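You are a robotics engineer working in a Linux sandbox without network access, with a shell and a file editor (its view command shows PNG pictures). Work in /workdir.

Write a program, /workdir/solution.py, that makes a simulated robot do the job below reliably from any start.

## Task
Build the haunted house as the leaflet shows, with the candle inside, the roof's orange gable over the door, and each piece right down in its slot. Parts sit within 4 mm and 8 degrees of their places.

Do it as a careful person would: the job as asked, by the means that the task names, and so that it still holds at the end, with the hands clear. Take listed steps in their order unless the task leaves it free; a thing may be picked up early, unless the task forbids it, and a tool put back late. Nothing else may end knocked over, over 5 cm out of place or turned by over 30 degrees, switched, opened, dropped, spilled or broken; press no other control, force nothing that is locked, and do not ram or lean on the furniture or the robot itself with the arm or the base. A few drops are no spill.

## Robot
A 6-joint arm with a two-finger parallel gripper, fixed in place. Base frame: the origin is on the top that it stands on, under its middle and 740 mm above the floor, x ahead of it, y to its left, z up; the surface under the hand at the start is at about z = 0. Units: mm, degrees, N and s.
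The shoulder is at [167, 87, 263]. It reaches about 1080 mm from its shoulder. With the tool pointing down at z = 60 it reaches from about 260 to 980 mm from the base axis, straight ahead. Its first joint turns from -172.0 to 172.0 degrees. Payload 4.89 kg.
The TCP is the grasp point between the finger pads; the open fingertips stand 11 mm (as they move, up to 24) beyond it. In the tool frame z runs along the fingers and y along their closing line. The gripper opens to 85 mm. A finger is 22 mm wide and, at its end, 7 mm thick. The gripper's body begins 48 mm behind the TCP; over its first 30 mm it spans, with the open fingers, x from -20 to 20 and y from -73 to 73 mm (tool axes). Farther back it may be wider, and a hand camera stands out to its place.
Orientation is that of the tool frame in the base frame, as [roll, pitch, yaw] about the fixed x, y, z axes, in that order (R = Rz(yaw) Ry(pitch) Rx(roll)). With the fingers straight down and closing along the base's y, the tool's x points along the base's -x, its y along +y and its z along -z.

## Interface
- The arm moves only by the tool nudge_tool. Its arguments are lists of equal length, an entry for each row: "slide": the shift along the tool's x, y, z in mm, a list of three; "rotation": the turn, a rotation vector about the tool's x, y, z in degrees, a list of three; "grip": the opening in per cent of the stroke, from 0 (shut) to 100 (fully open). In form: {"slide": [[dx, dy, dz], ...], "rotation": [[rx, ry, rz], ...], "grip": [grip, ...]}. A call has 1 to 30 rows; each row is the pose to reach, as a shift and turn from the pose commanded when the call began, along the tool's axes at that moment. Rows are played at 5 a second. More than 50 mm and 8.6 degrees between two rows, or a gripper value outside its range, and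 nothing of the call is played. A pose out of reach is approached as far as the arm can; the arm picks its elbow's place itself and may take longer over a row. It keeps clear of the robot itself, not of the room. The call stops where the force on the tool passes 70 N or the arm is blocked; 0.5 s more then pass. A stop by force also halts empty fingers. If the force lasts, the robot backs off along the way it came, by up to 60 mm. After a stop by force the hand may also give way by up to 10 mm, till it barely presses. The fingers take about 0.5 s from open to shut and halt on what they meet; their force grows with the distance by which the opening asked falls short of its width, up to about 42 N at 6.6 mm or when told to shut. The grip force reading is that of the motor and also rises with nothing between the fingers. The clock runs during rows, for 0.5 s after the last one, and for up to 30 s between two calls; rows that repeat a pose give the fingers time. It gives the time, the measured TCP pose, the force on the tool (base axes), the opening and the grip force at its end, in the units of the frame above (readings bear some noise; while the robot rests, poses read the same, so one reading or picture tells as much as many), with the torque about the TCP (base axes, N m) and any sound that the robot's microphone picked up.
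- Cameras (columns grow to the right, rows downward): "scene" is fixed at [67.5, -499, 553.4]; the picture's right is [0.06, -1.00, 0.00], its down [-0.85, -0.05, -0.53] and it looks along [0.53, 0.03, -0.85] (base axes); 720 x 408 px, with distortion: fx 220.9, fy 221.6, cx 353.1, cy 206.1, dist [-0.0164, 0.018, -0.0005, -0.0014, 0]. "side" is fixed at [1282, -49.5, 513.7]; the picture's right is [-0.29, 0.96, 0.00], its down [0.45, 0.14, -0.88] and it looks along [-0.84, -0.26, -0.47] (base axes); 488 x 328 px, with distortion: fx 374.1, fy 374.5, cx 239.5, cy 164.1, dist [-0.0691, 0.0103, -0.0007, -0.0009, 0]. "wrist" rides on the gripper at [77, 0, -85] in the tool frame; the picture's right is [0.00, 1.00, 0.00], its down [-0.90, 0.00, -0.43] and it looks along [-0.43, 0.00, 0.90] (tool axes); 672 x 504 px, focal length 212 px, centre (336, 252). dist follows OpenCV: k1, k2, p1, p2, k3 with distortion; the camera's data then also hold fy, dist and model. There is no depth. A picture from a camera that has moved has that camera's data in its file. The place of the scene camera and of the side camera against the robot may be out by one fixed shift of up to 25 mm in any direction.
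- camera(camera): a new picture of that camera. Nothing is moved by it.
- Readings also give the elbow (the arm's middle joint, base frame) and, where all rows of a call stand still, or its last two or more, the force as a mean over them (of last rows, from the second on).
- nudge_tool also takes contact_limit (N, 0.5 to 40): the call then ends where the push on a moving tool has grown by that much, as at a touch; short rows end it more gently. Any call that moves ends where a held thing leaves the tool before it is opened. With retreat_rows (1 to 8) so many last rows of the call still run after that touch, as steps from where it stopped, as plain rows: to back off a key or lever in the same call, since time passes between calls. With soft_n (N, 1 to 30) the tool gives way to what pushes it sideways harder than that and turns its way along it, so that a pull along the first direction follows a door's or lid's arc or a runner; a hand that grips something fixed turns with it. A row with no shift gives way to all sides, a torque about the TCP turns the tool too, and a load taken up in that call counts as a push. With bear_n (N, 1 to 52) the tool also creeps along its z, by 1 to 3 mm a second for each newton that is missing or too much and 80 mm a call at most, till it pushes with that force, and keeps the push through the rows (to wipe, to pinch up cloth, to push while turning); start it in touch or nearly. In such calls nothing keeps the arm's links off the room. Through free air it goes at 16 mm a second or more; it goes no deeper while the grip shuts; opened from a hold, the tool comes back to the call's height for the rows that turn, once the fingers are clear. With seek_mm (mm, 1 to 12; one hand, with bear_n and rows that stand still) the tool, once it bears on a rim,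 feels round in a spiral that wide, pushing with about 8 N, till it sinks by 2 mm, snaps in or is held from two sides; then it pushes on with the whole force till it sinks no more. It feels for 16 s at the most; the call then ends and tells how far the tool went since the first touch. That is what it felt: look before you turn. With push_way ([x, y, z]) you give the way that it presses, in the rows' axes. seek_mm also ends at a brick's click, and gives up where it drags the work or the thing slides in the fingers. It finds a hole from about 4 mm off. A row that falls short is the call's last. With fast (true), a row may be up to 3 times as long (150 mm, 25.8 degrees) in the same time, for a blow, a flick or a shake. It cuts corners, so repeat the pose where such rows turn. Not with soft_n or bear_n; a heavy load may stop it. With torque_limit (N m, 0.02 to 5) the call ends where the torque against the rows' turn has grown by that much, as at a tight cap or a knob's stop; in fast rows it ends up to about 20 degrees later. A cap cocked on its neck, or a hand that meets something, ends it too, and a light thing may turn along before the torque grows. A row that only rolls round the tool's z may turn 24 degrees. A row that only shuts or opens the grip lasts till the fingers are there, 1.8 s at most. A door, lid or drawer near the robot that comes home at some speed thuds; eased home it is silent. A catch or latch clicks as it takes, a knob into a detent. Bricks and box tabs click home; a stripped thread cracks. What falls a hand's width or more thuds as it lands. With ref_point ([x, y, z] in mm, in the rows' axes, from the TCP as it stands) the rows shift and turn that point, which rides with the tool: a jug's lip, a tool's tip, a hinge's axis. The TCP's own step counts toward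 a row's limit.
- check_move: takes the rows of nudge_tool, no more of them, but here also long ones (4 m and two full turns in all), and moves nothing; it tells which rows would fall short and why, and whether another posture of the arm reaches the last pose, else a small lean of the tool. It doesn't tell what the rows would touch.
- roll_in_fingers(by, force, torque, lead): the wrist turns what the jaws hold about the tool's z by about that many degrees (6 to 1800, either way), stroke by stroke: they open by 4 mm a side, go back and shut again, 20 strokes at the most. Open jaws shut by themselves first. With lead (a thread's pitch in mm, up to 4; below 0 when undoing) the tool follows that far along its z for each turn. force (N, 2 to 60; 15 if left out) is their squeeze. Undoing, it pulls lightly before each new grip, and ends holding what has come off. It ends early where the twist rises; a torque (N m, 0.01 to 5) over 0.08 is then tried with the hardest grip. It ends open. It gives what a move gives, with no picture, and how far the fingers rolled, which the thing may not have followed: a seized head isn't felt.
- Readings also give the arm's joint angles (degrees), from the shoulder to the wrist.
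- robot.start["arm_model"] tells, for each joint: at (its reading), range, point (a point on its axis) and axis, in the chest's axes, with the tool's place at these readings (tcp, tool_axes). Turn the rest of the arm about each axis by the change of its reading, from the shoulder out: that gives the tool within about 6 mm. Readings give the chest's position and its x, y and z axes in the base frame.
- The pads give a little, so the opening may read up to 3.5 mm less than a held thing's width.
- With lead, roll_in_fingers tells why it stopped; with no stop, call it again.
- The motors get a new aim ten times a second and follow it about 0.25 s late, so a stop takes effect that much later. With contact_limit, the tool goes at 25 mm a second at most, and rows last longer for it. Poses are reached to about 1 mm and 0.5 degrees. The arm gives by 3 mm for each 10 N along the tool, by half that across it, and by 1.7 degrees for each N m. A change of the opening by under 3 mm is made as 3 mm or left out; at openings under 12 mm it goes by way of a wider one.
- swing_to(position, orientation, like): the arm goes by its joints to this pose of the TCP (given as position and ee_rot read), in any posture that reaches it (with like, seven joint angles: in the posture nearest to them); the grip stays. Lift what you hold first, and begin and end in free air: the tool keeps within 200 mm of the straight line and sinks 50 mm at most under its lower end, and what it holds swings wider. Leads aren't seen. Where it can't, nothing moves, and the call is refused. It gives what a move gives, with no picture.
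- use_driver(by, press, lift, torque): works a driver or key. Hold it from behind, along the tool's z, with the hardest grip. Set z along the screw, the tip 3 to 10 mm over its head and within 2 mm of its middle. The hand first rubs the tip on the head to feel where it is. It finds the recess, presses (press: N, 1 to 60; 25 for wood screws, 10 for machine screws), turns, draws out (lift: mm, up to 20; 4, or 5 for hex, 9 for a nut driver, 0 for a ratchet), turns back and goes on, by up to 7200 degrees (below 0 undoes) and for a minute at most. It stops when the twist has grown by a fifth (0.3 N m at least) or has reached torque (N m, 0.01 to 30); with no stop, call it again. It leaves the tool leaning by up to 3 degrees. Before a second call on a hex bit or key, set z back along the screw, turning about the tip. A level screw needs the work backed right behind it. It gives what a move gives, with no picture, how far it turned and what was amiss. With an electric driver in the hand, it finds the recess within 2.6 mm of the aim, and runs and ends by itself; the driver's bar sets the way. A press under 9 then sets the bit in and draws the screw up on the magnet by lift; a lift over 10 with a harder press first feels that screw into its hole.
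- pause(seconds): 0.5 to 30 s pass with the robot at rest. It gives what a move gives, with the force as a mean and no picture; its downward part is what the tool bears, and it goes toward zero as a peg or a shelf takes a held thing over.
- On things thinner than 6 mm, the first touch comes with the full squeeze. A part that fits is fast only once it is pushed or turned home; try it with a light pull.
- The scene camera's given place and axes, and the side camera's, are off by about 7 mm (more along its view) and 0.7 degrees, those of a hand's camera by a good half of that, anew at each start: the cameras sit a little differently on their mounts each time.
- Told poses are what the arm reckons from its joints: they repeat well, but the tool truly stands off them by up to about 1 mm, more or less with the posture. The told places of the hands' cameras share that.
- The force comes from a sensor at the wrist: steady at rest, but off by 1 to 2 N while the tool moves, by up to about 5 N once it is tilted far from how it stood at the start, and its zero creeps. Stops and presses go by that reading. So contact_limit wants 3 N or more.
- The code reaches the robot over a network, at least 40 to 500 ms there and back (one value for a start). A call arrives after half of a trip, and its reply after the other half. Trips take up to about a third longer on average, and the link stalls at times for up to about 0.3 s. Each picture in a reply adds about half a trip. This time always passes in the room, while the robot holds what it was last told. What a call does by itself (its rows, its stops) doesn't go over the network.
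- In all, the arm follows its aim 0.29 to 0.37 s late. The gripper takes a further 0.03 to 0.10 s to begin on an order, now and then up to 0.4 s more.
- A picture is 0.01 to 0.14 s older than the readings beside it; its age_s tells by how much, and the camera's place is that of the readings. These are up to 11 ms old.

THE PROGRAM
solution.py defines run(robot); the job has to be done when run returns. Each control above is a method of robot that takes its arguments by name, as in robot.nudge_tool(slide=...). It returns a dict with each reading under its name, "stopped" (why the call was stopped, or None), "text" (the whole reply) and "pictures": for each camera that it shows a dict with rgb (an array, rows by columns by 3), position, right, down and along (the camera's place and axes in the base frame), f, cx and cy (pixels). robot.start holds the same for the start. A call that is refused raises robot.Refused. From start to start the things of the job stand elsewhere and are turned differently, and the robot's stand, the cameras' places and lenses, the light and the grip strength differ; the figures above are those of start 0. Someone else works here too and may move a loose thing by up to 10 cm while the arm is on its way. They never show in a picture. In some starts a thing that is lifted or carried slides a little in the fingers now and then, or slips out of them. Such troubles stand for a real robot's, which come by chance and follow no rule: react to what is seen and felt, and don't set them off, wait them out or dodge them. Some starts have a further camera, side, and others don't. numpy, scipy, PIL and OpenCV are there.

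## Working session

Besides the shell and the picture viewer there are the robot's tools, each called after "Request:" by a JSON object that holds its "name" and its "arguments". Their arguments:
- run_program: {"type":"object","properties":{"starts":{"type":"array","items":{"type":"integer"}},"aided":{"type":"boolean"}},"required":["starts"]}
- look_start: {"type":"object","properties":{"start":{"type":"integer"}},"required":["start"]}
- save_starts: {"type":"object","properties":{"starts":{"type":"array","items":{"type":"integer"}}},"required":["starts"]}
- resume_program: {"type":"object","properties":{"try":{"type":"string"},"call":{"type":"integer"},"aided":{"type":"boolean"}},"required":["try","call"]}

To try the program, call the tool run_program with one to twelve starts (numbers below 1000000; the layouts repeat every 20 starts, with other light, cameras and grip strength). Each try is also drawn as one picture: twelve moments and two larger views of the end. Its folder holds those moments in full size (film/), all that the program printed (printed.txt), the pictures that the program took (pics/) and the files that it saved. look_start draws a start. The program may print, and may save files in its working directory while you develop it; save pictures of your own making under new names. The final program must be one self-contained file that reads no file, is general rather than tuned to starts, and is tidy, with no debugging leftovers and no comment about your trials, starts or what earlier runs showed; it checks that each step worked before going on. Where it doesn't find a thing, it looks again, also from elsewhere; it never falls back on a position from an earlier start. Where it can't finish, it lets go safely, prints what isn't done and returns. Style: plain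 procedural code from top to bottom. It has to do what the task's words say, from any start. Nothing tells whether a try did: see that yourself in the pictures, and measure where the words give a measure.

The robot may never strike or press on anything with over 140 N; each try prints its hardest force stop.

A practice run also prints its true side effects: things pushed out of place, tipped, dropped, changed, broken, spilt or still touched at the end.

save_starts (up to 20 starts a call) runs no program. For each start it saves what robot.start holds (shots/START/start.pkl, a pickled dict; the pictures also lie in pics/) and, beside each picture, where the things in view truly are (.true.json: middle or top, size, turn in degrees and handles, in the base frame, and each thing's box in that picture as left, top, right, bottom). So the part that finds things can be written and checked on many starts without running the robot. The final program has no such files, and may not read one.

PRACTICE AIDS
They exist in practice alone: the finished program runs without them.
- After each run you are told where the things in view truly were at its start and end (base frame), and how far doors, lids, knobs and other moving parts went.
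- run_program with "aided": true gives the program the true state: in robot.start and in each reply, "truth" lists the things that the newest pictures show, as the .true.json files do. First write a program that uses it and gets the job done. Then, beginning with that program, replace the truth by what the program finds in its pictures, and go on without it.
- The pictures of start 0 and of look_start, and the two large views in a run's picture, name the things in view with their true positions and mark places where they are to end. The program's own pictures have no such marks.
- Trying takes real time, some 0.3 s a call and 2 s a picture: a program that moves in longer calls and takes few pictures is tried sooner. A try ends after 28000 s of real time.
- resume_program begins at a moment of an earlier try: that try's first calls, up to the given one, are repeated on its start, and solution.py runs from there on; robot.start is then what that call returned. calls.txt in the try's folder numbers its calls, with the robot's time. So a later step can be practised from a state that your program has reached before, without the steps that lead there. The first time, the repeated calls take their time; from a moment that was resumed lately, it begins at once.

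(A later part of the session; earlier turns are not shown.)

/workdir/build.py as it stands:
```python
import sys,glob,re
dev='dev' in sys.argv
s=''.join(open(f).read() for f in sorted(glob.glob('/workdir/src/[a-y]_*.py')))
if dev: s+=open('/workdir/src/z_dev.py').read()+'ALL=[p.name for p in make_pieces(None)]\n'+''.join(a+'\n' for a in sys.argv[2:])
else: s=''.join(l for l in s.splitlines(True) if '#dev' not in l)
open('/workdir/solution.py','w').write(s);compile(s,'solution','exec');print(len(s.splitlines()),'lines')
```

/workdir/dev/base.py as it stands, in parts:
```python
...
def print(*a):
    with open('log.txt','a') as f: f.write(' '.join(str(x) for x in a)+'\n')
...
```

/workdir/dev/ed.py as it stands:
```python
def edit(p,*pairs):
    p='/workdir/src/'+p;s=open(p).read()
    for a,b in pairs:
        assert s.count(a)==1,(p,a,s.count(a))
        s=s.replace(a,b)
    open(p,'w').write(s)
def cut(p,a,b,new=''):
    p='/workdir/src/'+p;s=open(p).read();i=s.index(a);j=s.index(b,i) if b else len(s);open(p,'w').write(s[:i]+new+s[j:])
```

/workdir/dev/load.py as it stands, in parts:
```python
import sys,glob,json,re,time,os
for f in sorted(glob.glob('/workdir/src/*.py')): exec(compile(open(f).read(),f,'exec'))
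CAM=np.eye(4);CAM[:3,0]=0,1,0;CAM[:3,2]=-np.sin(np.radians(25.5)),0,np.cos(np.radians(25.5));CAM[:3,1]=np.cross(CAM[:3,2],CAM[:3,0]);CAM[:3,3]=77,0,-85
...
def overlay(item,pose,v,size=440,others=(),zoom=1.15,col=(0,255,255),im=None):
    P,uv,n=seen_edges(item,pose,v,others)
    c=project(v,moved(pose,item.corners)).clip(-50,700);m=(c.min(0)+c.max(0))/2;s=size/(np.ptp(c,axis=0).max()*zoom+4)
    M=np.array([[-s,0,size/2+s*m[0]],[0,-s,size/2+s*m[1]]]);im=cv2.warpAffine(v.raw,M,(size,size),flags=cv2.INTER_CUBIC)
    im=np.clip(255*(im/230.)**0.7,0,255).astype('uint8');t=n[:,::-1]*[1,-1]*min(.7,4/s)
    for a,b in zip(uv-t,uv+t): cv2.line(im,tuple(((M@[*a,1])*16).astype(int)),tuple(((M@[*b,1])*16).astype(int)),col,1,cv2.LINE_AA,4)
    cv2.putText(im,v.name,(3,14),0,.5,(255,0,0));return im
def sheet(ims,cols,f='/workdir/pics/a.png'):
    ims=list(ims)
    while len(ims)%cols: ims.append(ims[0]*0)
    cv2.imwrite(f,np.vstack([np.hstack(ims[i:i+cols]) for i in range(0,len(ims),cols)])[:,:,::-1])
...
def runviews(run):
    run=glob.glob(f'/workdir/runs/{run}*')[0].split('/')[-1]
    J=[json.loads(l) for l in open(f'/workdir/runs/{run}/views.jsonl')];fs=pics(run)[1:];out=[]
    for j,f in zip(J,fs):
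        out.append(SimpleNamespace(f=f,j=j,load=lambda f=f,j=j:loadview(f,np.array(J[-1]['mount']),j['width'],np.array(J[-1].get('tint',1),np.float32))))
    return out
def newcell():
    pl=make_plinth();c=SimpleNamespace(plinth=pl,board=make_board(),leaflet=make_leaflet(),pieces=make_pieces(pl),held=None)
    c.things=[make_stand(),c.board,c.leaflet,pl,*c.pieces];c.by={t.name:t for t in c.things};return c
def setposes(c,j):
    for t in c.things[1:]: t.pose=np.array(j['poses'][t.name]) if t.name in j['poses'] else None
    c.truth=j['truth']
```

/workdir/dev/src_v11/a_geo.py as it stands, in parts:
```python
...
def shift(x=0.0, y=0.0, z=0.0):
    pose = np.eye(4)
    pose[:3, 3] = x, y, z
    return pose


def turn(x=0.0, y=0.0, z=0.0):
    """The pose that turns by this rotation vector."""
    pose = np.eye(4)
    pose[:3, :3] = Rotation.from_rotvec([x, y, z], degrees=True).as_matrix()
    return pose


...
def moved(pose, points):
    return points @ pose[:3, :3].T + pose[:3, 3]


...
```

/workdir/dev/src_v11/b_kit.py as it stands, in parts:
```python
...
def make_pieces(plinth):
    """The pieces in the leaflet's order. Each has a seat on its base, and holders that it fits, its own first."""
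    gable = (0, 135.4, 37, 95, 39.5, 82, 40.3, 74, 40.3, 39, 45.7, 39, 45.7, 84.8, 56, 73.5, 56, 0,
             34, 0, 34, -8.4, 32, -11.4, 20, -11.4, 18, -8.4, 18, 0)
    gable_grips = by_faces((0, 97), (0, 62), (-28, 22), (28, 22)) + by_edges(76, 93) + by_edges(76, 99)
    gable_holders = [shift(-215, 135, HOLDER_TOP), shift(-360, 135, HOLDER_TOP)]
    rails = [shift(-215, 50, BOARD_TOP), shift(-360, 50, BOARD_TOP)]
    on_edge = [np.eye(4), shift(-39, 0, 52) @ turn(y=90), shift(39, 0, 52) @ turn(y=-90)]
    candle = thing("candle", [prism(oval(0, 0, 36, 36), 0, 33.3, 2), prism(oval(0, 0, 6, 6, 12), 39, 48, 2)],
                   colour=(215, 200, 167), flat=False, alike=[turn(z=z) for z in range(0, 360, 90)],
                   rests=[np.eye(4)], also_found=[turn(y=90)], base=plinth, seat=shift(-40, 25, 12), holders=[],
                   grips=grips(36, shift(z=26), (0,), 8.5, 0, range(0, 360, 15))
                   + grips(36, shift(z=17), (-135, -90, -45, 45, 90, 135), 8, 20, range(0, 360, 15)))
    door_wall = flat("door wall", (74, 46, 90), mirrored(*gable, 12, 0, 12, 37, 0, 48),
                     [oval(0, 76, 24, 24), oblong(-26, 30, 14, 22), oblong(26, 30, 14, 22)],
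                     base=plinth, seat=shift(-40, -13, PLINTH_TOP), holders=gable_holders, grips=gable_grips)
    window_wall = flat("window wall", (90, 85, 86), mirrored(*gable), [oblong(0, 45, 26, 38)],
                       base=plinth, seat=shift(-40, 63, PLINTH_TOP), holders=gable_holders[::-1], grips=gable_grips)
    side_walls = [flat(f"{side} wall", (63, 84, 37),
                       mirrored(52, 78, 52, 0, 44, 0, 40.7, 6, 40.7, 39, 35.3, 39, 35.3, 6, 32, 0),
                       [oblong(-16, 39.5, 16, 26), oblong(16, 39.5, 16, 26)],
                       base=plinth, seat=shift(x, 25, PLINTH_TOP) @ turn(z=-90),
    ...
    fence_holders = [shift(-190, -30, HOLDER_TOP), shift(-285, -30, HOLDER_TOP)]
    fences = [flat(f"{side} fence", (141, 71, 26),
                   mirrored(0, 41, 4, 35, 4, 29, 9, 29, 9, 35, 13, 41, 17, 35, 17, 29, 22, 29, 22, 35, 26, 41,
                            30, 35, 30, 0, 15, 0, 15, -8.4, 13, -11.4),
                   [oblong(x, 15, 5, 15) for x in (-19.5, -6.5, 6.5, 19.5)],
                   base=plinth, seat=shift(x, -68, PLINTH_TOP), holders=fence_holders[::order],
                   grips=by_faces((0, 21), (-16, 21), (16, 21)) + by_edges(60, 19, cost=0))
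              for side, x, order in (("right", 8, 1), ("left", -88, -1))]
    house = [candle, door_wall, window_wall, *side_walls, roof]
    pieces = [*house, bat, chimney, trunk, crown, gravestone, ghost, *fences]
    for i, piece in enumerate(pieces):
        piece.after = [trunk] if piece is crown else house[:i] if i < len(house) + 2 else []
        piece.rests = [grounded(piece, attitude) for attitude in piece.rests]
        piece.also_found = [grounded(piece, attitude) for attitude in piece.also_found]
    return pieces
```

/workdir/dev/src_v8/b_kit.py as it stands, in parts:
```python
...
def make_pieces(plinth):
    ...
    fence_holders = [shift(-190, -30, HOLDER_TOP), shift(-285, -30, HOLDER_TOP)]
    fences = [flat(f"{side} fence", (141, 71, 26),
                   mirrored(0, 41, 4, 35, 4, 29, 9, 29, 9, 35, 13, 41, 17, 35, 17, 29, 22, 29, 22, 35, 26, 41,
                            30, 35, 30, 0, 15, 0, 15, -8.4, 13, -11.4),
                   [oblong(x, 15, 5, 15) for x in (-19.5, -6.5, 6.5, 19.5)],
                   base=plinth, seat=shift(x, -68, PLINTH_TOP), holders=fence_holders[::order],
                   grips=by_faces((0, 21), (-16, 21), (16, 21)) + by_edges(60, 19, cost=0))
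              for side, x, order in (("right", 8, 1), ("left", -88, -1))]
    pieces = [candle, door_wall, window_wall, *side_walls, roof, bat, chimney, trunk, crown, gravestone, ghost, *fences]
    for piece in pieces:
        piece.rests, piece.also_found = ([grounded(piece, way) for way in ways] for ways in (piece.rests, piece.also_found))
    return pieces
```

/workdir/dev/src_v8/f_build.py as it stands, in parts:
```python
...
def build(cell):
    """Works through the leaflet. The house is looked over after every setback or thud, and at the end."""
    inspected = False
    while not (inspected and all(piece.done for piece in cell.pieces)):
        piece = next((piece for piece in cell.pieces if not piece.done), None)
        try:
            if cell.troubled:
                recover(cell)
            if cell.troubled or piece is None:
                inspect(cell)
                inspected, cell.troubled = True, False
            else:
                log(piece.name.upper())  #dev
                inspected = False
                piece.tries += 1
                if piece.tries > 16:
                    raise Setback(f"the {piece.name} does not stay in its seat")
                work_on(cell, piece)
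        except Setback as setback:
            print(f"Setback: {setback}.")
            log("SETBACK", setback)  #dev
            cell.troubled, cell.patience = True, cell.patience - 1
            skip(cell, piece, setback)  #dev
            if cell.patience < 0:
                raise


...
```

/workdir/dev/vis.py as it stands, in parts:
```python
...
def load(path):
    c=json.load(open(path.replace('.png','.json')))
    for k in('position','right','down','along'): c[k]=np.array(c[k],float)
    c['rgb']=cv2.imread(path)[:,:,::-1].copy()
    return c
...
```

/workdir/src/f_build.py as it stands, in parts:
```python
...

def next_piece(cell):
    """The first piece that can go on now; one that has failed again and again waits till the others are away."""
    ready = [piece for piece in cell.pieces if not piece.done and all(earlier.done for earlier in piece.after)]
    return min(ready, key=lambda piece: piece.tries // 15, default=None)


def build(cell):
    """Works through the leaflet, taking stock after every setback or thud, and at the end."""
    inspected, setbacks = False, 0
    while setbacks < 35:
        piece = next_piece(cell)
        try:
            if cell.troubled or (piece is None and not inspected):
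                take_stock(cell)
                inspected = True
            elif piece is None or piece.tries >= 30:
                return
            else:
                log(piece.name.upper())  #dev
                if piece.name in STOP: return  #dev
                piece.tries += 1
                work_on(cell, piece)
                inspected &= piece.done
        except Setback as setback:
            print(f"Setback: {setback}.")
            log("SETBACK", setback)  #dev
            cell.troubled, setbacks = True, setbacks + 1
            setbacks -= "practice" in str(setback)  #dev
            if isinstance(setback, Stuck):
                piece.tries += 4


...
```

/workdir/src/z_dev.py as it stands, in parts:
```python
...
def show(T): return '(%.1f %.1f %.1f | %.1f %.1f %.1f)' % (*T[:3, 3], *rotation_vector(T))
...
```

Request:
{"name": "run_program", "arguments": {"starts": [282,284,285,286,292,297], "aided": true}}

```text
start 282: the program ran to its end; ended at 1821 s after 1153 calls; force stops 0; side effects: none; picture: runs/041_start282/film.png
truly, at the start (base frame, mm): house plinth middle [491.0, 61.0, 15.0], turned -135.0 degrees; door wall middle [738.0, 117.0, 80.0], turned -135.0 degrees; window wall middle [841.0, 220.0, 80.0], turned -135.0 degrees; side wall middle [678.0, 177.0, 45.0], turned -135.0 degrees; side wall middle [781.0, 280.0, 45.0], turned -135.0 degrees; flameless candle middle [536.0, 298.0, 32.0], turned -101.0 degrees; house roof middle [399.0, -180.0, 52.0], turned -135.0 degrees; chimney middle [748.0, 467.0, 11.0], turned -36.0 degrees; wooden bat middle [317.0, -56.0, 33.0], turned -135.0 degrees; tree trunk middle [317.0, -296.0, 55.0], turned -135.0 degrees; tree crown middle [254.0, -233.0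, 68.0], turned -135.0 degrees; picket fence middle [604.0, 216.0, 33.0], turned -135.0 degrees; picket fence middle [671.0, 284.0, 33.0], turned -135.0 degrees; gravestone middle [735.0, 347.0, 33.0], turned -135.0 degrees; wooden ghost middle [250.0, -123.0, 40.0], turned -135.0 degrees; house board middle [505.0, 47.0, 9.0], turned -135.0 degrees
truly, at the end (base frame, mm): house plinth middle [491.0, 61.0, 15.0], turned -135.0 degrees; door wall middle [510.0, 98.0, 86.0], turned -135.0 degrees; window wall middle [563.0, 45.0, 86.0], turned -135.0 degrees; side wall middle [506.0, 41.0, 63.0], turned 135.0 degrees; side wall middle [567.0, 102.0, 63.0], turned 135.0 degrees; flameless candle middle [536.0, 72.0, 38.0], turned -75.0 degrees; house roof middle [537.0, 71.0, 130.0], turned -135.0 degrees; chimney middle [562.0, 46.0, 189.0], turned 45.0 degrees; wooden bat middle [509.0, 100.0, 191.0], turned -136.0 degrees; tree trunk middle [459.0, -19.0, 61.0], turned -135.0 degrees; tree crown middle [459.0, -19.0, 86.0], turned 135.0 degrees; picket fence middle [437.0, 104.0, 39.0], turned 45.0 degrees; picket fence middle [505.0, 172.0, 39.0], turned -135.0 degrees; gravestone middle [373.0, 38.0, 39.0], turned 45.0 degrees; wooden ghost middle [424.0, 43.0, 46.0], turned -135.0 degrees; house board middle [505.0, 47.0, 9.0], turned -135.0 degrees
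Setback: the candle slipped out of the fingers (practice).
Setback: the right wall slipped out of the fingers (practice).
Setback: the right wall slipped out of the fingers.
Setback: the roof slipped out of the fingers.
Setback: the bat slipped out of the fingers (practice).
Setback: the chimney slipped out of the fingers.
Setback: the gravestone slipped out of the fingers (practice).
The house is built.

start 284: the program ran to its end; ended at 2268 s after 1169 calls; force stops 0; side effects: none; picture: runs/041_start284/film.png
truly, at the start (base frame, mm): house plinth middle [440.0, -304.0, 15.0], turned 180.0 degrees; door wall middle [655.0, -439.0, 80.0], turned 180.0 degrees; window wall middle [800.0, -439.0, 80.0], turned 180.0 degrees; side wall middle [655.0, -354.0, 45.0], turned 180.0 degrees; side wall middle [800.0, -354.0, 45.0], turned 180.0 degrees; flameless candle middle [636.0, -167.0, 32.0], turned -161.0 degrees; house roof middle [205.0, -409.0, 52.0], turned 180.0 degrees; chimney middle [728.0, -148.0, 12.0], turned 106.0 degrees; wooden bat middle [235.0, -264.0, 33.0], turned 180.0 degrees; tree trunk middle [65.0, -434.0, 55.0], turned 180.0 degrees; tree crown middle [65.0, -344.0, 68.0], turned -180.0 degrees; picket fence middle [630.0, -274.0, 33.0], turned 180.0 degrees; picket fence middle [725.0, -274.0, 33.0], turned 180.0 degrees; gravestone middle [815.0, -274.0, 33.0], turned 180.0 degrees; wooden ghost middle [140.0, -264.0, 40.0], turned 180.0 degrees; haunted house leaflet middle [440.0, -594.0, 133.0], turned 180.0 degrees
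truly, at the end (base frame, mm): house plinth middle [440.0, -304.0, 15.0], turned 180.0 degrees; door wall middle [480.0, -291.0, 86.0], turned -180.0 degrees; window wall middle [481.0, -368.0, 86.0], turned -180.0 degrees; side wall middle [438.0, -330.0, 63.0], turned -90.0 degrees; side wall middle [523.0, -329.0, 63.0], turned 90.0 degrees; flameless candle middle [481.0, -329.0, 38.0], turned 96.0 degrees; house roof middle [480.0, -330.0, 130.0], turned -180.0 degrees; chimney middle [481.0, -366.0, 189.0], turned 180.0 degrees; wooden bat middle [480.0, -289.0, 191.0], turned 0.0 degrees; tree trunk middle [361.0, -339.0, 61.0], turned 180.0 degrees; tree crown middle [361.0, -339.0, 86.0], turned 90.0 degrees; picket fence middle [433.0, -237.0, 39.0], turned 0.0 degrees; picket fence middle [528.0, -237.0, 39.0], turned 180.0 degrees; gravestone middle [341.0, -239.0, 39.0], turned 180.0 degrees; wooden ghost middle [380.0, -271.0, 46.0], turned 0.0 degrees; house board middle [440.0, -324.0, 9.0], turned 180.0 degrees
Setback: the candle slipped out of the fingers (practice).
Setback: the right wall slipped out of the fingers (practice).
Setback: the right wall is no longer where it was.
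Setback: the roof is not in the fingers as it should be.
Setback: the roof slipped out of the fingers (practice).
Setback: the bat slipped out of the fingers (practice).
Setback: the gravestone slipped out of the fingers (practice).
The house is built.

start 285: the program ran to its end; ended at 1431 s after 892 calls; force stops 0; side effects: none; picture: runs/041_start285/film.png
truly, at the start (base frame, mm): house plinth middle [490.0, -304.0, 15.0], turned 180.0 degrees; door wall middle [705.0, -439.0, 80.0], turned 180.0 degrees; window wall middle [850.0, -439.0, 80.0], turned -180.0 degrees; side wall middle [705.0, -354.0, 45.0], turned 180.0 degrees; side wall middle [850.0, -354.0, 45.0], turned 180.0 degrees; flameless candle middle [614.0, -155.0, 30.0], turned 155.0 degrees; house roof middle [255.0, -409.0, 52.0], turned 180.0 degrees; chimney middle [931.0, -192.0, 23.0], turned -61.0 degrees; wooden bat middle [285.0, -264.0, 33.0], turned 180.0 degrees; tree trunk middle [115.0, -434.0, 55.0], turned 180.0 degrees; tree crown middle [115.0, -344.0, 68.0], turned -180.0 degrees; picket fence middle [680.0, -274.0, 33.0], turned 180.0 degrees; picket fence middle [775.0, -274.0, 33.0], turned 180.0 degrees; gravestone middle [865.0, -274.0, 33.0], turned 180.0 degrees; wooden ghost middle [190.0, -264.0, 40.0], turned 180.0 degrees; house board middle [490.0, -324.0, 9.0], turned 180.0 degrees
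truly, at the end (base frame, mm): house plinth middle [490.0, -304.0, 15.0], turned 180.0 degrees; door wall middle [530.0, -291.0, 86.0], turned 180.0 degrees; window wall middle [530.0, -367.0, 86.0], turned 180.0 degrees; side wall middle [487.0, -329.0, 63.0], turned -90.0 degrees; side wall middle [572.0, -330.0, 63.0], turned 90.0 degrees; flameless candle middle [530.0, -329.0, 38.0], turned -129.0 degrees; house roof middle [530.0, -329.0, 130.0], turned -180.0 degrees; chimney middle [530.0, -365.0, 189.0], turned 0.0 degrees; wooden bat middle [530.0, -289.0, 191.0], turned 180.0 degrees; tree trunk middle [411.0, -339.0, 61.0], turned 180.0 degrees; tree crown middle [411.0, -340.0, 86.0], turned 90.0 degrees; picket fence middle [482.0, -236.0, 39.0], turned 0.0 degrees; picket fence middle [578.0, -236.0, 39.0], turned -180.0 degrees; gravestone middle [390.0, -238.0, 39.0], turned 180.0 degrees; wooden ghost middle [430.0, -270.0, 46.0], turned 180.0 degrees; house board middle [490.0, -324.0, 9.0], turned 180.0 degrees
Setback: the candle slipped out of the fingers (practice).
Setback: the right wall slipped out of the fingers (practice).
Setback: the roof slipped out of the fingers (practice).
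Setback: the bat slipped out of the fingers (practice).
Setback: the gravestone slipped out of the fingers (practice).
The house is built.

start 286: the program ran to its end; ended at 1841 s after 1078 calls; force stops 0; side effects: none; picture: runs/041_start286/film.png
truly, at the start (base frame, mm): house plinth middle [490.0, -254.0, 15.0], turned 180.0 degrees; door wall middle [705.0, -389.0, 80.0], turned 180.0 degrees; window wall middle [850.0, -389.0, 80.0], turned 180.0 degrees; side wall middle [705.0, -304.0, 45.0], turned 180.0 degrees; side wall middle [850.0, -304.0, 45.0], turned 180.0 degrees; flameless candle middle [710.0, -98.0, 29.0], turned 41.0 degrees; house roof middle [255.0, -359.0, 52.0], turned 180.0 degrees; chimney middle [733.0, -192.0, 29.0], turned 35.0 degrees; wooden bat middle [285.0, -214.0, 33.0], turned 180.0 degrees; tree trunk middle [115.0, -384.0, 55.0], turned 180.0 degrees; tree crown middle [115.0, -294.0, 68.0], turned -180.0 degrees; picket fence middle [680.0, -224.0, 33.0], turned 180.0 degrees; picket fence middle [775.0, -224.0, 33.0], turned 180.0 degrees; gravestone middle [865.0, -224.0, 33.0], turned 180.0 degrees; wooden ghost middle [190.0, -214.0, 40.0], turned 180.0 degrees; haunted house leaflet middle [490.0, -544.0, 133.0], turned 180.0 degrees
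truly, at the end (base frame, mm): house plinth middle [492.0, -254.0, 15.0], turned 180.0 degrees; door wall middle [532.0, -241.0, 86.0], turned 180.0 degrees; window wall middle [532.0, -317.0, 86.0], turned 180.0 degrees; side wall middle [489.0, -279.0, 63.0], turned 90.0 degrees; side wall middle [575.0, -279.0, 63.0], turned 90.0 degrees; flameless candle middle [532.0, -279.0, 38.0], turned 39.0 degrees; house roof middle [532.0, -280.0, 130.0], turned 180.0 degrees; chimney middle [532.0, -316.0, 189.0], turned 0.0 degrees; wooden bat middle [532.0, -240.0, 191.0], turned 180.0 degrees; tree trunk middle [413.0, -289.0, 61.0], turned 180.0 degrees; tree crown middle [413.0, -288.0, 86.0], turned 90.0 degrees; picket fence middle [484.0, -186.0, 39.0], turned 0.0 degrees; picket fence middle [580.0, -187.0, 39.0], turned 180.0 degrees; gravestone middle [392.0, -188.0, 39.0], turned 180.0 degrees; wooden ghost middle [432.0, -220.0, 46.0], turned 180.0 degrees; house board middle [490.0, -274.0, 9.0], turned 180.0 degrees
Setback: the candle slipped out of the fingers (practice).
Setback: no grip reaches the candle.
Setback: the right wall slipped out of the fingers (practice).
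Setback: the roof slipped out of the fingers (practice).
Setback: the bat slipped out of the fingers (practice).
Setback: the gravestone slipped out of the fingers (practice).
The house is built.

start 292: the program ran to its end; ended at 1013 s after 516 calls; force stops 0; side effects: none; picture: runs/041_start292/film.png
truly, at the start (base frame, mm): house plinth middle [455.0, 25.0, 15.0], turned -135.0 degrees; door wall middle [703.0, 82.0, 80.0], turned -135.0 degrees; window wall middle [805.0, 184.0, 80.0], turned -135.0 degrees; side wall middle [643.0, 142.0, 45.0], turned -135.0 degrees; side wall middle [745.0, 245.0, 45.0], turned -135.0 degrees; flameless candle middle [439.0, 222.0, 30.0], turned 178.0 degrees; house roof middle [343.0, -224.0, 52.0], turned -45.0 degrees; chimney middle [632.0, 312.0, 29.0], turned 107.0 degrees; wooden bat middle [282.0, -91.0, 33.0], turned -135.0 degrees; tree trunk middle [282.0, -332.0, 55.0], turned -135.0 degrees; tree crown middle [218.0, -268.0, 68.0], turned -135.0 degrees; picket fence middle [569.0, 181.0, 33.0], turned -135.0 degrees; picket fence middle [636.0, 248.0, 33.0], turned -135.0 degrees; gravestone middle [699.0, 312.0, 33.0], turned -135.0 degrees; wooden ghost middle [215.0, -158.0, 40.0], turned -135.0 degrees; house board middle [470.0, 11.0, 9.0], turned -135.0 degrees
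truly, at the end (base frame, mm): house plinth middle [456.0, 25.0, 15.0], turned -135.0 degrees; door wall middle [703.0, 82.0, 80.0], turned -135.0 degrees; window wall middle [806.0, 184.0, 80.0], turned -135.0 degrees; side wall middle [643.0, 142.0, 45.0], turned -135.0 degrees; side wall middle [745.0, 244.0, 45.0], turned -135.0 degrees; flameless candle middle [529.0, 154.0, 24.0], turned 5.0 degrees; house roof middle [343.0, -224.0, 52.0], turned -45.0 degrees; chimney middle [632.0, 312.0, 29.0], turned 107.0 degrees; wooden bat middle [282.0, -91.0, 33.0], turned -135.0 degrees; tree trunk middle [425.0, -55.0, 61.0], turned -135.0 degrees; tree crown middle [425.0, -56.0, 86.0], turned 135.0 degrees; picket fence middle [402.0, 68.0, 39.0], turned -135.0 degrees; picket fence middle [470.0, 136.0, 39.0], turned -136.0 degrees; gravestone middle [339.0, 1.0, 39.0], turned 45.0 degrees; wooden ghost middle [389.0, 7.0, 46.0], turned 45.0 degrees; house board middle [470.0, 11.0, 9.0], turned -135.0 degrees
Setback: the candle slipped out of the fingers (practice).
Setback: no grip reaches the candle.
Setback: no grip reaches the candle.
Setback: no grip reaches the candle.
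Setback: the gravestone slipped out of the fingers (practice).
Setback: no grip reaches the candle.
Setback: no grip reaches the candle.
Setback: no grip reaches the candle.
Not done: candle, door wall, window wall, right wall, left wall, roof, bat, chimney.

start 297: the program ran to its end; ended at 1856 s after 982 calls; force stops 0; side effects: none; picture: runs/041_start297/film.png
truly, at the start (base frame, mm): house plinth middle [490.0, -254.0, 15.0], turned -180.0 degrees; door wall middle [705.0, -389.0, 80.0], turned 180.0 degrees; window wall middle [850.0, -389.0, 80.0], turned -180.0 degrees; side wall middle [705.0, -304.0, 45.0], turned 180.0 degrees; side wall middle [850.0, -304.0, 45.0], turned 180.0 degrees; flameless candle middle [720.0, -155.0, 32.0], turned 100.0 degrees; house roof middle [255.0, -359.0, 52.0], turned 180.0 degrees; chimney middle [835.0, -72.0, 23.0], turned 107.0 degrees; wooden bat middle [285.0, -214.0, 33.0], turned 180.0 degrees; tree trunk middle [115.0, -384.0, 55.0], turned 180.0 degrees; tree crown middle [115.0, -294.0, 68.0], turned -180.0 degrees; picket fence middle [680.0, -224.0, 33.0], turned 180.0 degrees; picket fence middle [775.0, -224.0, 33.0], turned 180.0 degrees; gravestone middle [865.0, -224.0, 33.0], turned 180.0 degrees; wooden ghost middle [190.0, -214.0, 40.0], turned 180.0 degrees; house board middle [490.0, -274.0, 9.0], turned 180.0 degrees
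truly, at the end (base frame, mm): house plinth middle [490.0, -255.0, 15.0], turned -180.0 degrees; door wall middle [530.0, -242.0, 86.0], turned -180.0 degrees; window wall middle [530.0, -318.0, 86.0], turned -180.0 degrees; side wall middle [487.0, -280.0, 63.0], turned 90.0 degrees; side wall middle [573.0, -280.0, 63.0], turned 90.0 degrees; flameless candle middle [531.0, -280.0, 38.0], turned 105.0 degrees; house roof middle [530.0, -281.0, 130.0], turned -180.0 degrees; chimney middle [530.0, -317.0, 189.0], turned 0.0 degrees; wooden bat middle [530.0, -241.0, 191.0], turned 0.0 degrees; tree trunk middle [411.0, -290.0, 61.0], turned -180.0 degrees; tree crown middle [411.0, -291.0, 86.0], turned 90.0 degrees; picket fence middle [482.0, -187.0, 39.0], turned 0.0 degrees; picket fence middle [578.0, -187.0, 39.0], turned -180.0 degrees; gravestone middle [390.0, -189.0, 39.0], turned -180.0 degrees; wooden ghost middle [430.0, -221.0, 46.0], turned -180.0 degrees; house board middle [490.0, -274.0, 9.0], turned -180.0 degrees
Setback: the candle slipped out of the fingers (practice).
Setback: the candle is no longer where it was.
Setback: the right wall slipped out of the fingers (practice).
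Setback: the roof slipped out of the fingers (practice).
Setback: the bat slipped out of the fingers (practice).
Setback: the gravestone slipped out of the fingers (practice).
The house is built.
```

```bash
cd /workdir && export OMP_NUM_THREADS=1 OPENBLAS_NUM_THREADS=1; grep -v "^FINAL\|short" runs/041_start292/log.txt | cut -c1-200 | sed -n 8,30p; echo; grep -v "^FINAL\|short" runs/041_start286/log.txt | cut -c1-200 | sed -n 14,34p; cat > /tmp/c.py <<'EOF'
exec(open('dev/load.py').read())
c=newcell();p=c.by['candle'];ims=[]
for run in ('041_start292','041_start286'):
  V=runviews(run);n=0
  for a,b in zip(V,V[2:]):
    t=[t for t in a.j['truth'] if 'candle' in t['name']]
    if a.j['held'] or not t or t[0]['tilt']<60 or 'candle' not in b.j['poses']: continue
    l=moved(inv(np.array(a.j['tool'])@CAM),np.array(t[0]['centre']))
    if norm(l[:2])>0.25*l[2] or not 200<l[2]<300: continue
    setposes(c,b.j);n+=1
    if n<=3: ims.append(overlay(p,p.pose,a.load(),420,zoom=3.5));print(run,a.f[-13:],show(inv(c.plinth.pose)@p.pose),(inv(c.plinth.pose)@p.pose)[:3,2].round(2))
sheet(ims,3)
EOF
python /tmp/c.py
```

```text
CANDLE
  confirm candle fit 0.76 paint 0.85 loose (-0.6 1.3 0.7 | 1.8 1.3 -0.5) err [ 0.3  0.4 -0.2] yaw 62.0 tilt 18/18
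  settled err [ 0.3  0.4 -0.2] yaw 62.0 tilt 18/18
  plan candle tested 4 2 [(12, 20, 0, 'seat', 'w36', 'lean 18 0', 'room 8.0 5.5')]
  hover candle 0.78 (0.3 0.2 -0.1 | 0.0 -0.0 -0.0)
  shut F=[-0.7, 0.5, 1.1] w=35.5 g=23 off (-0.4 -0.3 -0.4 | 0.2 -0.3 0.1)
  gripped ok d=[ 0.2 -0.2 -0.1] tilt 18/18 w=35.5 fit 0.61
  load candle 1.1
DROPPED candle from K [-93. -80.  76.]
SETBACK the candle slipped out of the fingers (practice)
  search candle 17 [465. 148.   0.] [0.67, 0.67, 0.67, 0.67]
  confirm candle fit 0.71 paint 0.93 loose (-0.8 -0.6 -0.7 | -0.2 0.6 -1.7) err [-0.4  0.3  1.4] yaw -172.3 tilt 88/89
  settled err [-0.4  0.3  1.4] yaw -172.3 tilt 88/89
   update plinth 0.85 (0.2 0.1 0.0 | 0.0 0.0 -0.0) err [0.4 0.3 0. ] yaw -0.2 tilt 0/0
CANDLE
  confirm candle fit 0.66 paint 0.91 loose (1.1 1.1 0.6 | -0.5 0.5 -1.7) err [ 0.5 -0.3 -0.2] yaw -174.3 tilt 89/89
  settled err [ 0.5 -0.3 -0.2] yaw -174.3 tilt 89/89
SETBACK no grip reaches the candle
   update plinth 0.84 (-0.2 0.1 0.0 | 0.0 0.0 0.0) err [0.6 0.4 0. ] yaw -0.1 tilt 0/0
CANDLE
  confirm candle fit 0.68 paint 0.93 loose (-0.7 -0.4 -0.1 | 0.1 0.4 0.8) err [ 0.2 -0.1  0.4] yaw -175.3 tilt 89/89
  settled err [ 0.2 -0.1  0.4] yaw -175.3 tilt 89/89
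SETBACK no grip reaches the candle

  gripped ok d=[ 0.4 -0.6  0.4] tilt 13/13 w=35.6 fit 0.66
  load candle 1.2
DROPPED candle from K [-39.  25.  76.]
SETBACK the candle slipped out of the fingers (practice)
  search candle 17 [ 530. -279.   -0.] []
   update plinth 0.83 (-0.1 -0.1 0.0 | 0.0 0.0 0.0) err [ 1.2 -0.  -0. ] yaw -0.0 tilt 0/0
CANDLE
  search candle 23 [ 530. -279.   -0.] []
  search candle 26 [ 491. -374.   -0.] []
  search candle 29 [ 491. -144.   -0.] []
  search candle 32 [ 781. -315.   -0.] [0.61, 0.41, 0.39]
   update plinth 0.89 (0.0 0.1 0.0 | 0.0 0.0 -0.0) err [ 1.2 -0.1 -0. ] yaw -0.0 tilt 0/0
  confirm candle fit 0.74 paint 0.92 loose (14.3 -12.0 19.1 | -32.0 -96.9 -73.9) err [0.6 0.1 1.4] yaw 24.5 tilt 57/57
  settled err [0.6 0.1 1.4] yaw 24.5 tilt 57/57
SETBACK no grip reaches the candle
   update plinth 0.86 (0.1 0.0 0.0 | 0.0 0.0 -0.0) err [ 1.  -0.1 -0. ] yaw -0.1 tilt 0/0
CANDLE
   update plinth 0.89 (-0.1 0.1 0.0 | 0.0 0.0 -0.0) err [ 1.2 -0.2 -0. ] yaw -0.1 tilt 0/0
  confirm candle fit 0.76 paint 0.79 loose (0.1 0.6 -0.7 | 0.8 -0.2 7.4) err [ 0.9 -0.3  0.8] yaw 29.3 tilt 56/57
  settled err [ 0.9 -0.3  0.8] yaw 29.3 tilt 56/57
  plan candle tested 70 4 [(12, 100, 10, 'table', 'w36', 'lean 11 45', 'room 1.6 3.6'), (10, 4, 3, 'seat', 'w36', 'lean 0 0', 'room 8.0 5.5')]
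041_start292 097_wrist.png (-160.7 -58.5 24.5 | -47.5 75.1 21.9) [0.69 0.72 0.03]
041_start292 102_wrist.png (-160.7 -58.5 24.5 | -47.5 75.1 21.9) [0.69 0.72 0.03]
041_start292 121_wrist.png (-161.0 -57.8 23.2 | -49.1 74.7 20.7) [0.69 0.72 0.02]
```

View /workdir/pics/a.png

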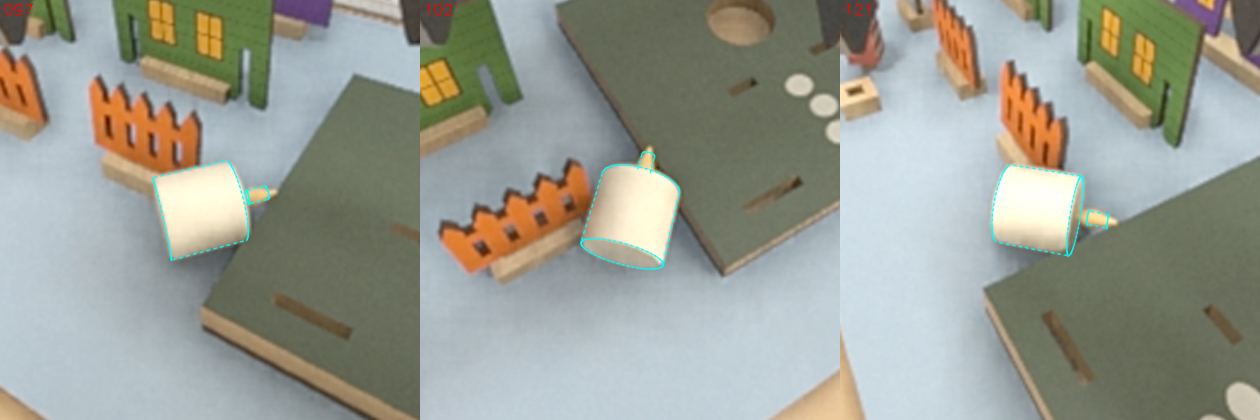

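```bash
cd /workdir && export OMP_NUM_THREADS=1 OPENBLAS_NUM_THREADS=1; grep -n "candle = thing" -A5 src/b_*.py | head -8; cat > /tmp/e.py <<'EOF'
import glob
exec(open('dev/ed.py').read())
f=[f[4:] for f in glob.glob('src/*.py') if 'candle = thing' in open(f).read()][0]
edit(f,
('''                   rests=[np.eye(4)], also_found=[turn(y=90)], base=plinth, seat=shift(-40, 25, 12), holders=[],
                   grips=grips(36, shift(z=26), (0,), 8.5, 0, range(0, 360, 15))
                   + grips(36, shift(z=17), (-135, -90, -45, 45, 90, 135), 8, 20, range(0, 360, 15)))
''','''                   rests=[np.eye(4)] + [turn(y=90) @ turn(z=z) for z in range(0, 360, 90)],
                   also_found=[np.eye(4)] * 3, base=plinth, seat=shift(-40, 25, 12), holders=[],
                   grips=grips(36, shift(z=26), (0,), 8.5, 0, range(0, 360, 15))
                   + grips(36, shift(z=17), (-135, -90, -45, 45, 90, 135), 8, 20, range(0, 360, 15))
                   + grips(33.3, shift(z=16.65) @ turn(x=90), range(0, 360, 15), -6, 200))
'''))
EOF
python /tmp/e.py; python build.py dev "STOP=['door wall']"; sed -n 58,80p runs/041_start292/calls.txt | tr '\n' ';'; cat dev/nominal.py | head -30
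```

```text
124:    candle = thing("candle", [prism(oval(0, 0, 36, 36), 0, 33.3, 2), prism(oval(0, 0, 6, 6, 12), 39, 48, 2)],
125-                   colour=(215, 200, 167), flat=False, alike=[turn(z=z) for z in range(0, 360, 90)],
126-                   rests=[np.eye(4)], also_found=[turn(y=90)], base=plinth, seat=shift(-40, 25, 12), holders=[],
127-                   grips=grips(36, shift(z=26), (0,), 8.5, 0, range(0, 360, 15))
128-                   + grips(36, shift(z=17), (-135, -90, -45, 45, 90, 135), 8, 20, range(0, 360, 15)))
129-    door_wall = flat("door wall", (74, 46, 90), mirrored(*gable, 12, 0, 12, 37, 0, 48),
1808 lines
58 119.4 s camera;59 121.5 s nudge_tool;60 121.9 s check_move;61 123.5 s nudge_tool;62 124.9 s nudge_tool;63 125.3 s check_move;64 125.7 s check_move;65 127.6 s nudge_tool;66 130.3 s nudge_tool;67 130.6 s camera;68 131.2 s check_move;69 131.6 s check_move;70 135.4 s nudge_tool;71 135.8 s camera;72 136.3 s check_move;73 136.7 s check_move;74 142.6 s nudge_tool;75 142.9 s camera;76 154.9 s check_move;77 155.4 s check_move;78 160.6 s nudge_tool;79 161.0 s camera;80 161.6 s check_move;exec(open('/workdir/dev/sim.py').read())
for s in map(int,sys.argv[1:]):
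    out=[]
    for name in [p.name for p in newcell().pieces]:
        c=scene(s,name);p=c.by[name];c.tool=c.rest
        try:
            g,pl=next_move(c,p);G=p.grips[g]
            ok=route(c,p.pose@G.pose@shift(z=-STANDOFF),min(85,G.width+SPREAD)) is not None
            out.append('%s:w%d %d/%s%s%s'%(name[:7].replace(' ',''),G.width,round(180-slant(p.pose@G.pose)),round(180-slant(pl.pose@G.pose)) if pl else 'LAY','' if pl and pl.on and pl.on[0] is p.base else '*',('' if ok else '!NOROUTE')+('~FLIP' if pl and pl.on and pl.on[0] is p.base and p.flat and not np.allclose(pl.on[1],p.seat) else '')))
        except Setback as e: out.append(str(e))
    print(s,' '.join(out),flush=True)
```

Request:
{"name": "resume_program", "arguments": {"try": "041_start292", "call": 67, "aided": true}}

```text
start 292: the program ran to its end; ended at 397 s after 134 calls; force stops 0; side effects: none; picture: runs/042_start292/film.png
truly, at the start (base frame, mm): house plinth middle [455.0, 25.0, 15.0], turned -135.0 degrees; door wall middle [703.0, 82.0, 80.0], turned -135.0 degrees; window wall middle [805.0, 184.0, 80.0], turned -135.0 degrees; side wall middle [643.0, 142.0, 45.0], turned -135.0 degrees; side wall middle [745.0, 245.0, 45.0], turned -135.0 degrees; flameless candle middle [439.0, 222.0, 30.0], turned 178.0 degrees; house roof middle [343.0, -224.0, 52.0], turned -45.0 degrees; chimney middle [632.0, 312.0, 29.0], turned 107.0 degrees; wooden bat middle [282.0, -91.0, 33.0], turned -135.0 degrees; tree trunk middle [282.0, -332.0, 55.0], turned -135.0 degrees; tree crown middle [218.0, -268.0, 68.0], turned -135.0 degrees; picket fence middle [569.0, 181.0, 33.0], turned -135.0 degrees; picket fence middle [636.0, 248.0, 33.0], turned -135.0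 degrees; gravestone middle [699.0, 312.0, 33.0], turned -135.0 degrees; wooden ghost middle [215.0, -158.0, 40.0], turned -135.0 degrees; house board middle [470.0, 11.0, 9.0], turned -135.0 degrees
truly, at the end (base frame, mm): house plinth middle [455.0, 25.0, 15.0], turned -135.0 degrees; door wall middle [703.0, 82.0, 80.0], turned -135.0 degrees; window wall middle [805.0, 184.0, 80.0], turned -135.0 degrees; side wall middle [643.0, 142.0, 45.0], turned -135.0 degrees; side wall middle [745.0, 244.0, 45.0], turned -135.0 degrees; flameless candle middle [501.0, 36.0, 38.0], turned -80.0 degrees; house roof middle [343.0, -224.0, 52.0], turned -45.0 degrees; chimney middle [632.0, 312.0, 29.0], turned 107.0 degrees; wooden bat middle [282.0, -91.0, 33.0], turned -135.0 degrees; tree trunk middle [282.0, -332.0, 55.0], turned -135.0 degrees; tree crown middle [218.0, -268.0, 68.0], turned -135.0 degrees; picket fence middle [569.0, 181.0, 33.0], turned -134.0 degrees; picket fence middle [636.0, 248.0, 33.0], turned -135.0 degrees; gravestone middle [699.0, 312.0, 33.0], turned -135.0 degrees; wooden ghost middle [215.0, -158.0, 40.0], turned -135.0 degrees; house board middle [470.0, 11.0, 9.0], turned -135.0 degrees
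Not done: door wall, window wall, right wall, left wall, roof, bat, chimney, trunk, crown, gravestone, ghost, right fence, left fence.
```

```bash
cd /workdir && export OMP_NUM_THREADS=1 OPENBLAS_NUM_THREADS=1; ls runs | tail -4; grep -v "^FINAL\|short" runs/042_start292/log.txt | cut -c1-260; timeout 500 python dev/nominal.py 0 2 3 12
```

```text
041_start286
041_start292
041_start297
042_start292
plinth search [0.74, 0.4, 0.26]
calib 6 [-0.7  0.6 -3. ] [-0.4   0.13  0.11] 0.86 err [0.5 0.5 0. ] yaw -0.1 tilt 0/0
tint [0.991345   0.99648446 1.0061525 ] off centre 0.10
board 0.64 (-0.1 0.1 0.0 | 0.0 0.0 0.0)
survey candle [0.6, 0.58, 0.57, 0.38] err [-0.1 -0.6  1.2] yaw -133.0 tilt 88/89
survey roof [0.72, 0.72, 0.37, 0.34] err [-0.5 -0.3 -0.3] yaw -0.2 tilt 0/0
survey chimney [0.68, 0.33, 0.26, 0.24] err [0.4 0.2 0.1] yaw -179.9 tilt 1/0
CANDLE
  confirm candle fit 0.71 paint 0.89 loose (0.6 1.5 -0.1 | 1.3 1.6 -95.4) err [ 0.5 -0.4  0.5] yaw -179.3 tilt 88/89
  settled err [ 0.5 -0.4  0.5] yaw -179.3 tilt 88/89
  plan candle tested 219 6 [(44, 168, 18, 'table', 'w33', 'lean 8 0', 'room 6.5 6.5'), (18, 90, 4, 'table', 'w36', 'lean 45 45', 'room 4.6 3.6'), (4, 21, 0, 'seat', 'w36', 'lean 0 0', 'room 8.0 5.5')]
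  hover candle 0.74 (0.9 0.1 0.3 | 0.0 0.0 -0.0)
  shut F=[0.4, -0.1, 1.0] w=34.3 g=23 off (0.3 -0.4 -0.5 | 0.0 0.1 -0.0)
  gripped ok d=[0.4 0.8 0.5] tilt 88/89 w=34.3 fit 0.63
  load candle 0.6
  over seat ok d=[ 0.7  0.5 -0.2] tilt 90/91 w=34.3
  slide (-0.7 -0.0 1.2 | -0.0 0.1 0.0) 63 0.63 0.57
  measured ok d=[ 0.7  0.5 -0.2] tilt 90/91 w=34.3
  gap -0.4 (-0.5 0.1 0.4 | 0.1 0.2 0.0) F=[0.2, -0.2, 0.6] w=34.1 g=23 STOP
CANDLE
  confirm candle fit 0.71 paint 0.92 loose (2.7 -0.3 -0.5 | -1.8 0.2 66.3) err [ 0.   0.1 -0.8] yaw 175.4 tilt 91/91
  settled err [ 0.   0.1 -0.8] yaw 175.4 tilt 91/91
  plan candle tested 221 4 [(44, 86, 9, 'table', 'w36', 'lean 47 45', 'room 1.3 3.6'), (9, 19, 0, 'seat', 'w36', 'lean 0 0', 'room 8.0 5.5')]
  hover candle 0.68 (0.1 -0.2 -0.5 | 0.0 0.0 -0.0)
  shut F=[1.0, 0.4, -0.1] w=35.5 g=23 off (-0.5 -0.2 0.3 | -0.2 0.0 0.0)
  gripped ok d=[ 0.6  0.1 -0.6] tilt 91/91 w=35.5 fit 0.55
  load candle 0.3
  over seat ok d=[ 0.2 -0.1 -0.3] tilt 0/1 w=35.5
  slide (1.3 -0.0 -2.4 | -0.0 -3.4 -0.0) 71 0.54 0.36
  measured SLID d=[-0.6 -0.1  2.5] tilt 3/1 w=35.5
  gap 1.6 (-0.7 -0.1 -1.5 | -0.1 -0.7 0.2) F=[-1.1, -1.0, 1.6] w=35.5 g=23 STOP
CANDLE
  confirm candle fit 0.81 paint 0.76 loose (1.1 1.1 -2.1 | 0.7 0.5 -0.5) err [-0.1 -0.5 -0.4] yaw -55.6 tilt 1/0
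  settled err [-0.1 -0.5 -0.4] yaw -55.6 tilt 1/0
  plan candle tested 4 2 [(44, 19, 0, 'seat', 'w36', 'lean 1 0', 'room 8.0 5.5')]
  hover candle 0.82 (-0.4 0.2 -0.0 | -0.0 0.0 -0.0)
  shut F=[-0.6, -0.1, 0.2] w=35.5 g=23 off (-0.1 0.3 0.2 | 0.1 0.1 -0.2)
  gripped ok d=[-0.2  0.1 -0.4] tilt 1/0 w=35.5 fit 0.62
  load candle 1.2
  over seat ok d=[-0.4  0.2 -1.4] tilt 0/1 w=35.5
  slide (-0.0 -0.0 -0.0 | -0.0 0.5 -0.0) 102 0.61 0.60
  measured ok d=[-0.4  0.2 -1.4] tilt 0/1 w=35.5
   update plinth 0.9 (-0.0 -0.2 0.0 | 0.0 0.0 0.1) err [0.3 0.6 0. ] yaw -0.1 tilt 0/0
  gap -0.6 (-0.2 0.0 0.6 | 0.1 -0.0 0.1) F=[-0.4, 0.2, 0.8] w=35.5 g=22 STOP
CANDLE
   update plinth 0.88 (0.1 0.4 0.0 | 0.0 0.0 -0.1) err [0.5 0.3 0. ] yaw -0.1 tilt 0/0
  confirm candle fit 0.78 paint 0.94 plinth (-0.1 0.5 -0.0 | 1.6 0.0 0.2) err [ 0.4  0.  -0. ] yaw -54.9 tilt 2/0
DOOR WALL
0 candle:w36 0/0 doorwa:w5 0/0 window:w5 0/0 rightw:w5 0/0 leftwa:w5 0/0 roof:w18 0/0 bat:w5 0/0 chimney:w20 26/60 trunk:w5 0/0 crown:w5 0/0 gravest:w5 0/0 ghost:w5 0/0 rightf:w60 15/15~FLIP leftfe:w60 15/15
2 candle:w36 0/0 doorwa:w5 0/0 window:w5 0/0 rightw:w5 0/0 leftwa:w5 0/0 roof:w18 0/0 bat:w5 0/0 chimney:w24 5/5* trunk:w5 0/0 crown:w5 0/0 gravest:w5 0/0 ghost:w5 20/20* rightf:w60 15/15~FLIP leftfe:w60 15/15
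3 candle:w36 0/0 doorwa:w5 0/0 window:w5 0/0 rightw:w5 0/0 leftwa:w5 0/0 roof:w18 0/0 bat:w5 0/0 chimney:w24 5/5* trunk:w5 10/10 crown:w5 10/10 gravest:w5 0/0 ghost:w5 0/0 rightf:w60 15/15~FLIP leftfe:w60 15/15
12 candle:w36 0/0 doorwa:w5 0/0 window:w5 0/0 rightw:w5 0/0 leftwa:w5 0/0 roof:w18 0/0 bat:w5 10/10 chimney:w24 26/60 trunk:w5 0/0 crown:w5 0/0 gravest:w5 0/0 ghost:w41 15/15* rightf:w60 15/15~FLIP leftfe:w60 15/15
```

```bash
cd /workdir && diff -r dev/src_v11 src | cut -c1-170
```

```text
diff -r dev/src_v11/b_kit.py src/b_kit.py
126c126,127
<                    rests=[np.eye(4)], also_found=[turn(y=90)], base=plinth, seat=shift(-40, 25, 12), holders=[],
---
>                    rests=[np.eye(4)] + [turn(y=90) @ turn(z=z) for z in range(0, 360, 90)],
>                    also_found=[np.eye(4)] * 3, base=plinth, seat=shift(-40, 25, 12), holders=[],
128c129,130
<                    + grips(36, shift(z=17), (-135, -90, -45, 45, 90, 135), 8, 20, range(0, 360, 15)))
---
>                    + grips(36, shift(z=17), (-135, -90, -45, 45, 90, 135), 8, 20, range(0, 360, 15))
>                    + grips(33.3, shift(z=16.65) @ turn(x=90), range(0, 360, 15), -6, 200))
diff -r dev/src_v11/c_vision.py src/c_vision.py
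309c309
<     middle, socket = moved(item.pose, item.middle), 3 * (item.name == "candle")
---
>     middle, socket = moved(item.pose, item.middle), 3 * (item.name == "candle" and slant(item.pose) < 20)
diff -r dev/src_v11/e_find.py src/e_find.py
150a151,170
> def flame_shown(candle, views, others):
>     """How clearly the pictures show a yellow spot where the candle's flame should be; below 0 if they deny it."""
>     points, score = moved(candle.pose, np.array([[0, 0, z] for z in range(40, 48)])), 0
>     wax = placed(thing("wax", candle.solids[:1]), candle.pose)
>     ring = np.insert(oval(0, 0, 14, 14, 12), 2, 0, axis=1)
>     for view in views:
>         pixels = project(view, points[:, None] + np.vstack([np.zeros(3), ring @ view.pose[:3, :3].T]))
>         red, green, blue = np.moveaxis(np.log(np.maximum(sample(view.rgb, pixels), 0) + 5), -1, 0)
>         yellow = 2 * green - red - blue
>         free = in_picture(view, pixels[:, 0]) & ~hidden([view.gripper, wax, *others], points, view.pose[:3, 3])
>         score += np.clip(yellow[:, 0] - np.percentile(yellow[:, 1:], 60, axis=1) - 0.04, -0.04, 0.1) @ free
>     return score
> 
> 
> def flame_on_top(candle, pose, views, others):
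>     """The candle's pose, turned end for end if the flame is at the other end."""
>     ways = [placed(candle, way) for way in (pose, pose @ shift(z=candle.solids[0].high[2]) @ FLIP)]
>     return max(ways, key=lambda way: (vacant(way, others), flame_shown(way, views, others))).pose
> 
> 
201a222,223
>     if slot is None and piece.name == "candle":
>         pose = flame_on_top(piece, pose, views, others)
diff -r dev/src_v11/f_build.py src/f_build.py
386c386,387
<                 inspected, piece.tries = False, piece.tries + 1
---
>                 if piece.name in STOP: return  #dev
>                 piece.tries += 1
387a389
>                 inspected &= piece.done
diff -r dev/src_v11/z_dev.py src/z_dev.py
33c33
< DROPS = []; LAYS = []; LATE = []
---
> STOP = []; DROPS = []; LAYS = []; LATE = []
```

```bash
cd /workdir && export OMP_NUM_THREADS=1 OPENBLAS_NUM_THREADS=1; cat > /tmp/e.py <<'EOF'
exec(open('dev/ed.py').read())
edit('b_kit.py',
('''    house = [candle, door_wall, window_wall, *side_walls, roof]
    pieces = [*house, bat, chimney, trunk, crown, gravestone, ghost, *fences]
    for i, piece in enumerate(pieces):
        piece.after = [trunk] if piece is crown else house[:i] if i < len(house) + 2 else []
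''','''    pieces = [candle, door_wall, window_wall, *side_walls, roof, bat, chimney, trunk, crown, gravestone, ghost, *fences]
    for piece in pieces:
'''))
edit('f_build.py',
('''def next_piece(cell):
    """The first piece that can go on now; one that has failed again and again waits till the others are away."""
    ready = [piece for piece in cell.pieces if not piece.done and all(earlier.done for earlier in piece.after)]
    return min(ready, key=lambda piece: piece.tries // 15, default=None)


''',''),
('''        piece = next_piece(cell)
''','''        piece = next((piece for piece in cell.pieces if not piece.done), None)
'''),
('''"""Works through the leaflet, taking''','''"""Works through the leaflet in its order, taking'''))
EOF
python /tmp/e.py && python build.py && cp -r src dev/src_v12 && grep -n "\.after\|next_piece\|#dev\|DROPS\|STOP\b\|truth\|open(" solution.py; awk 'length>120' solution.py; python -m pyflakes solution.py 2>&1 | head; grep -n "^def build" -A22 solution.py; timeout 300 python dev/nominal.py 5; md5sum solution.py
```

```text
1710 lines
python3.13: No module named pyflakes
1656:def build(cell):
1657-    """Works through the leaflet in its order, taking stock after every setback or thud, and at the end."""
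1658-    inspected, setbacks = False, 0
1659-    while setbacks < 35:
1660-        piece = next((piece for piece in cell.pieces if not piece.done), None)
1661-        try:
1662-            if cell.troubled or (piece is None and not inspected):
1663-                take_stock(cell)
1664-                inspected = True
1665-            elif piece is None or piece.tries >= 30:
1666-                return
1667-            else:
1668-                piece.tries += 1
1669-                work_on(cell, piece)
1670-                inspected &= piece.done
1671-        except Setback as setback:
1672-            print(f"Setback: {setback}.")
1673-            cell.troubled, setbacks = True, setbacks + 1
1674-            if isinstance(setback, Stuck):
1675-                piece.tries += 4
1676-
1677-
1678-def withdraw(cell):
5 candle:w36 0/0 doorwa:w5 0/0 window:w5 10/10 rightw:w5 0/0 leftwa:w5 0/0 roof:w18 0/0 bat:w5 0/0 chimney:w20 5/5* trunk:w5 0/0 crown:w5 0/0 gravest:w5 0/0 ghost:w5 0/0 rightf:w60 15/15~FLIP leftfe:w60 15/15
3a37043615c83410188b3dae87962af8  solution.py
```

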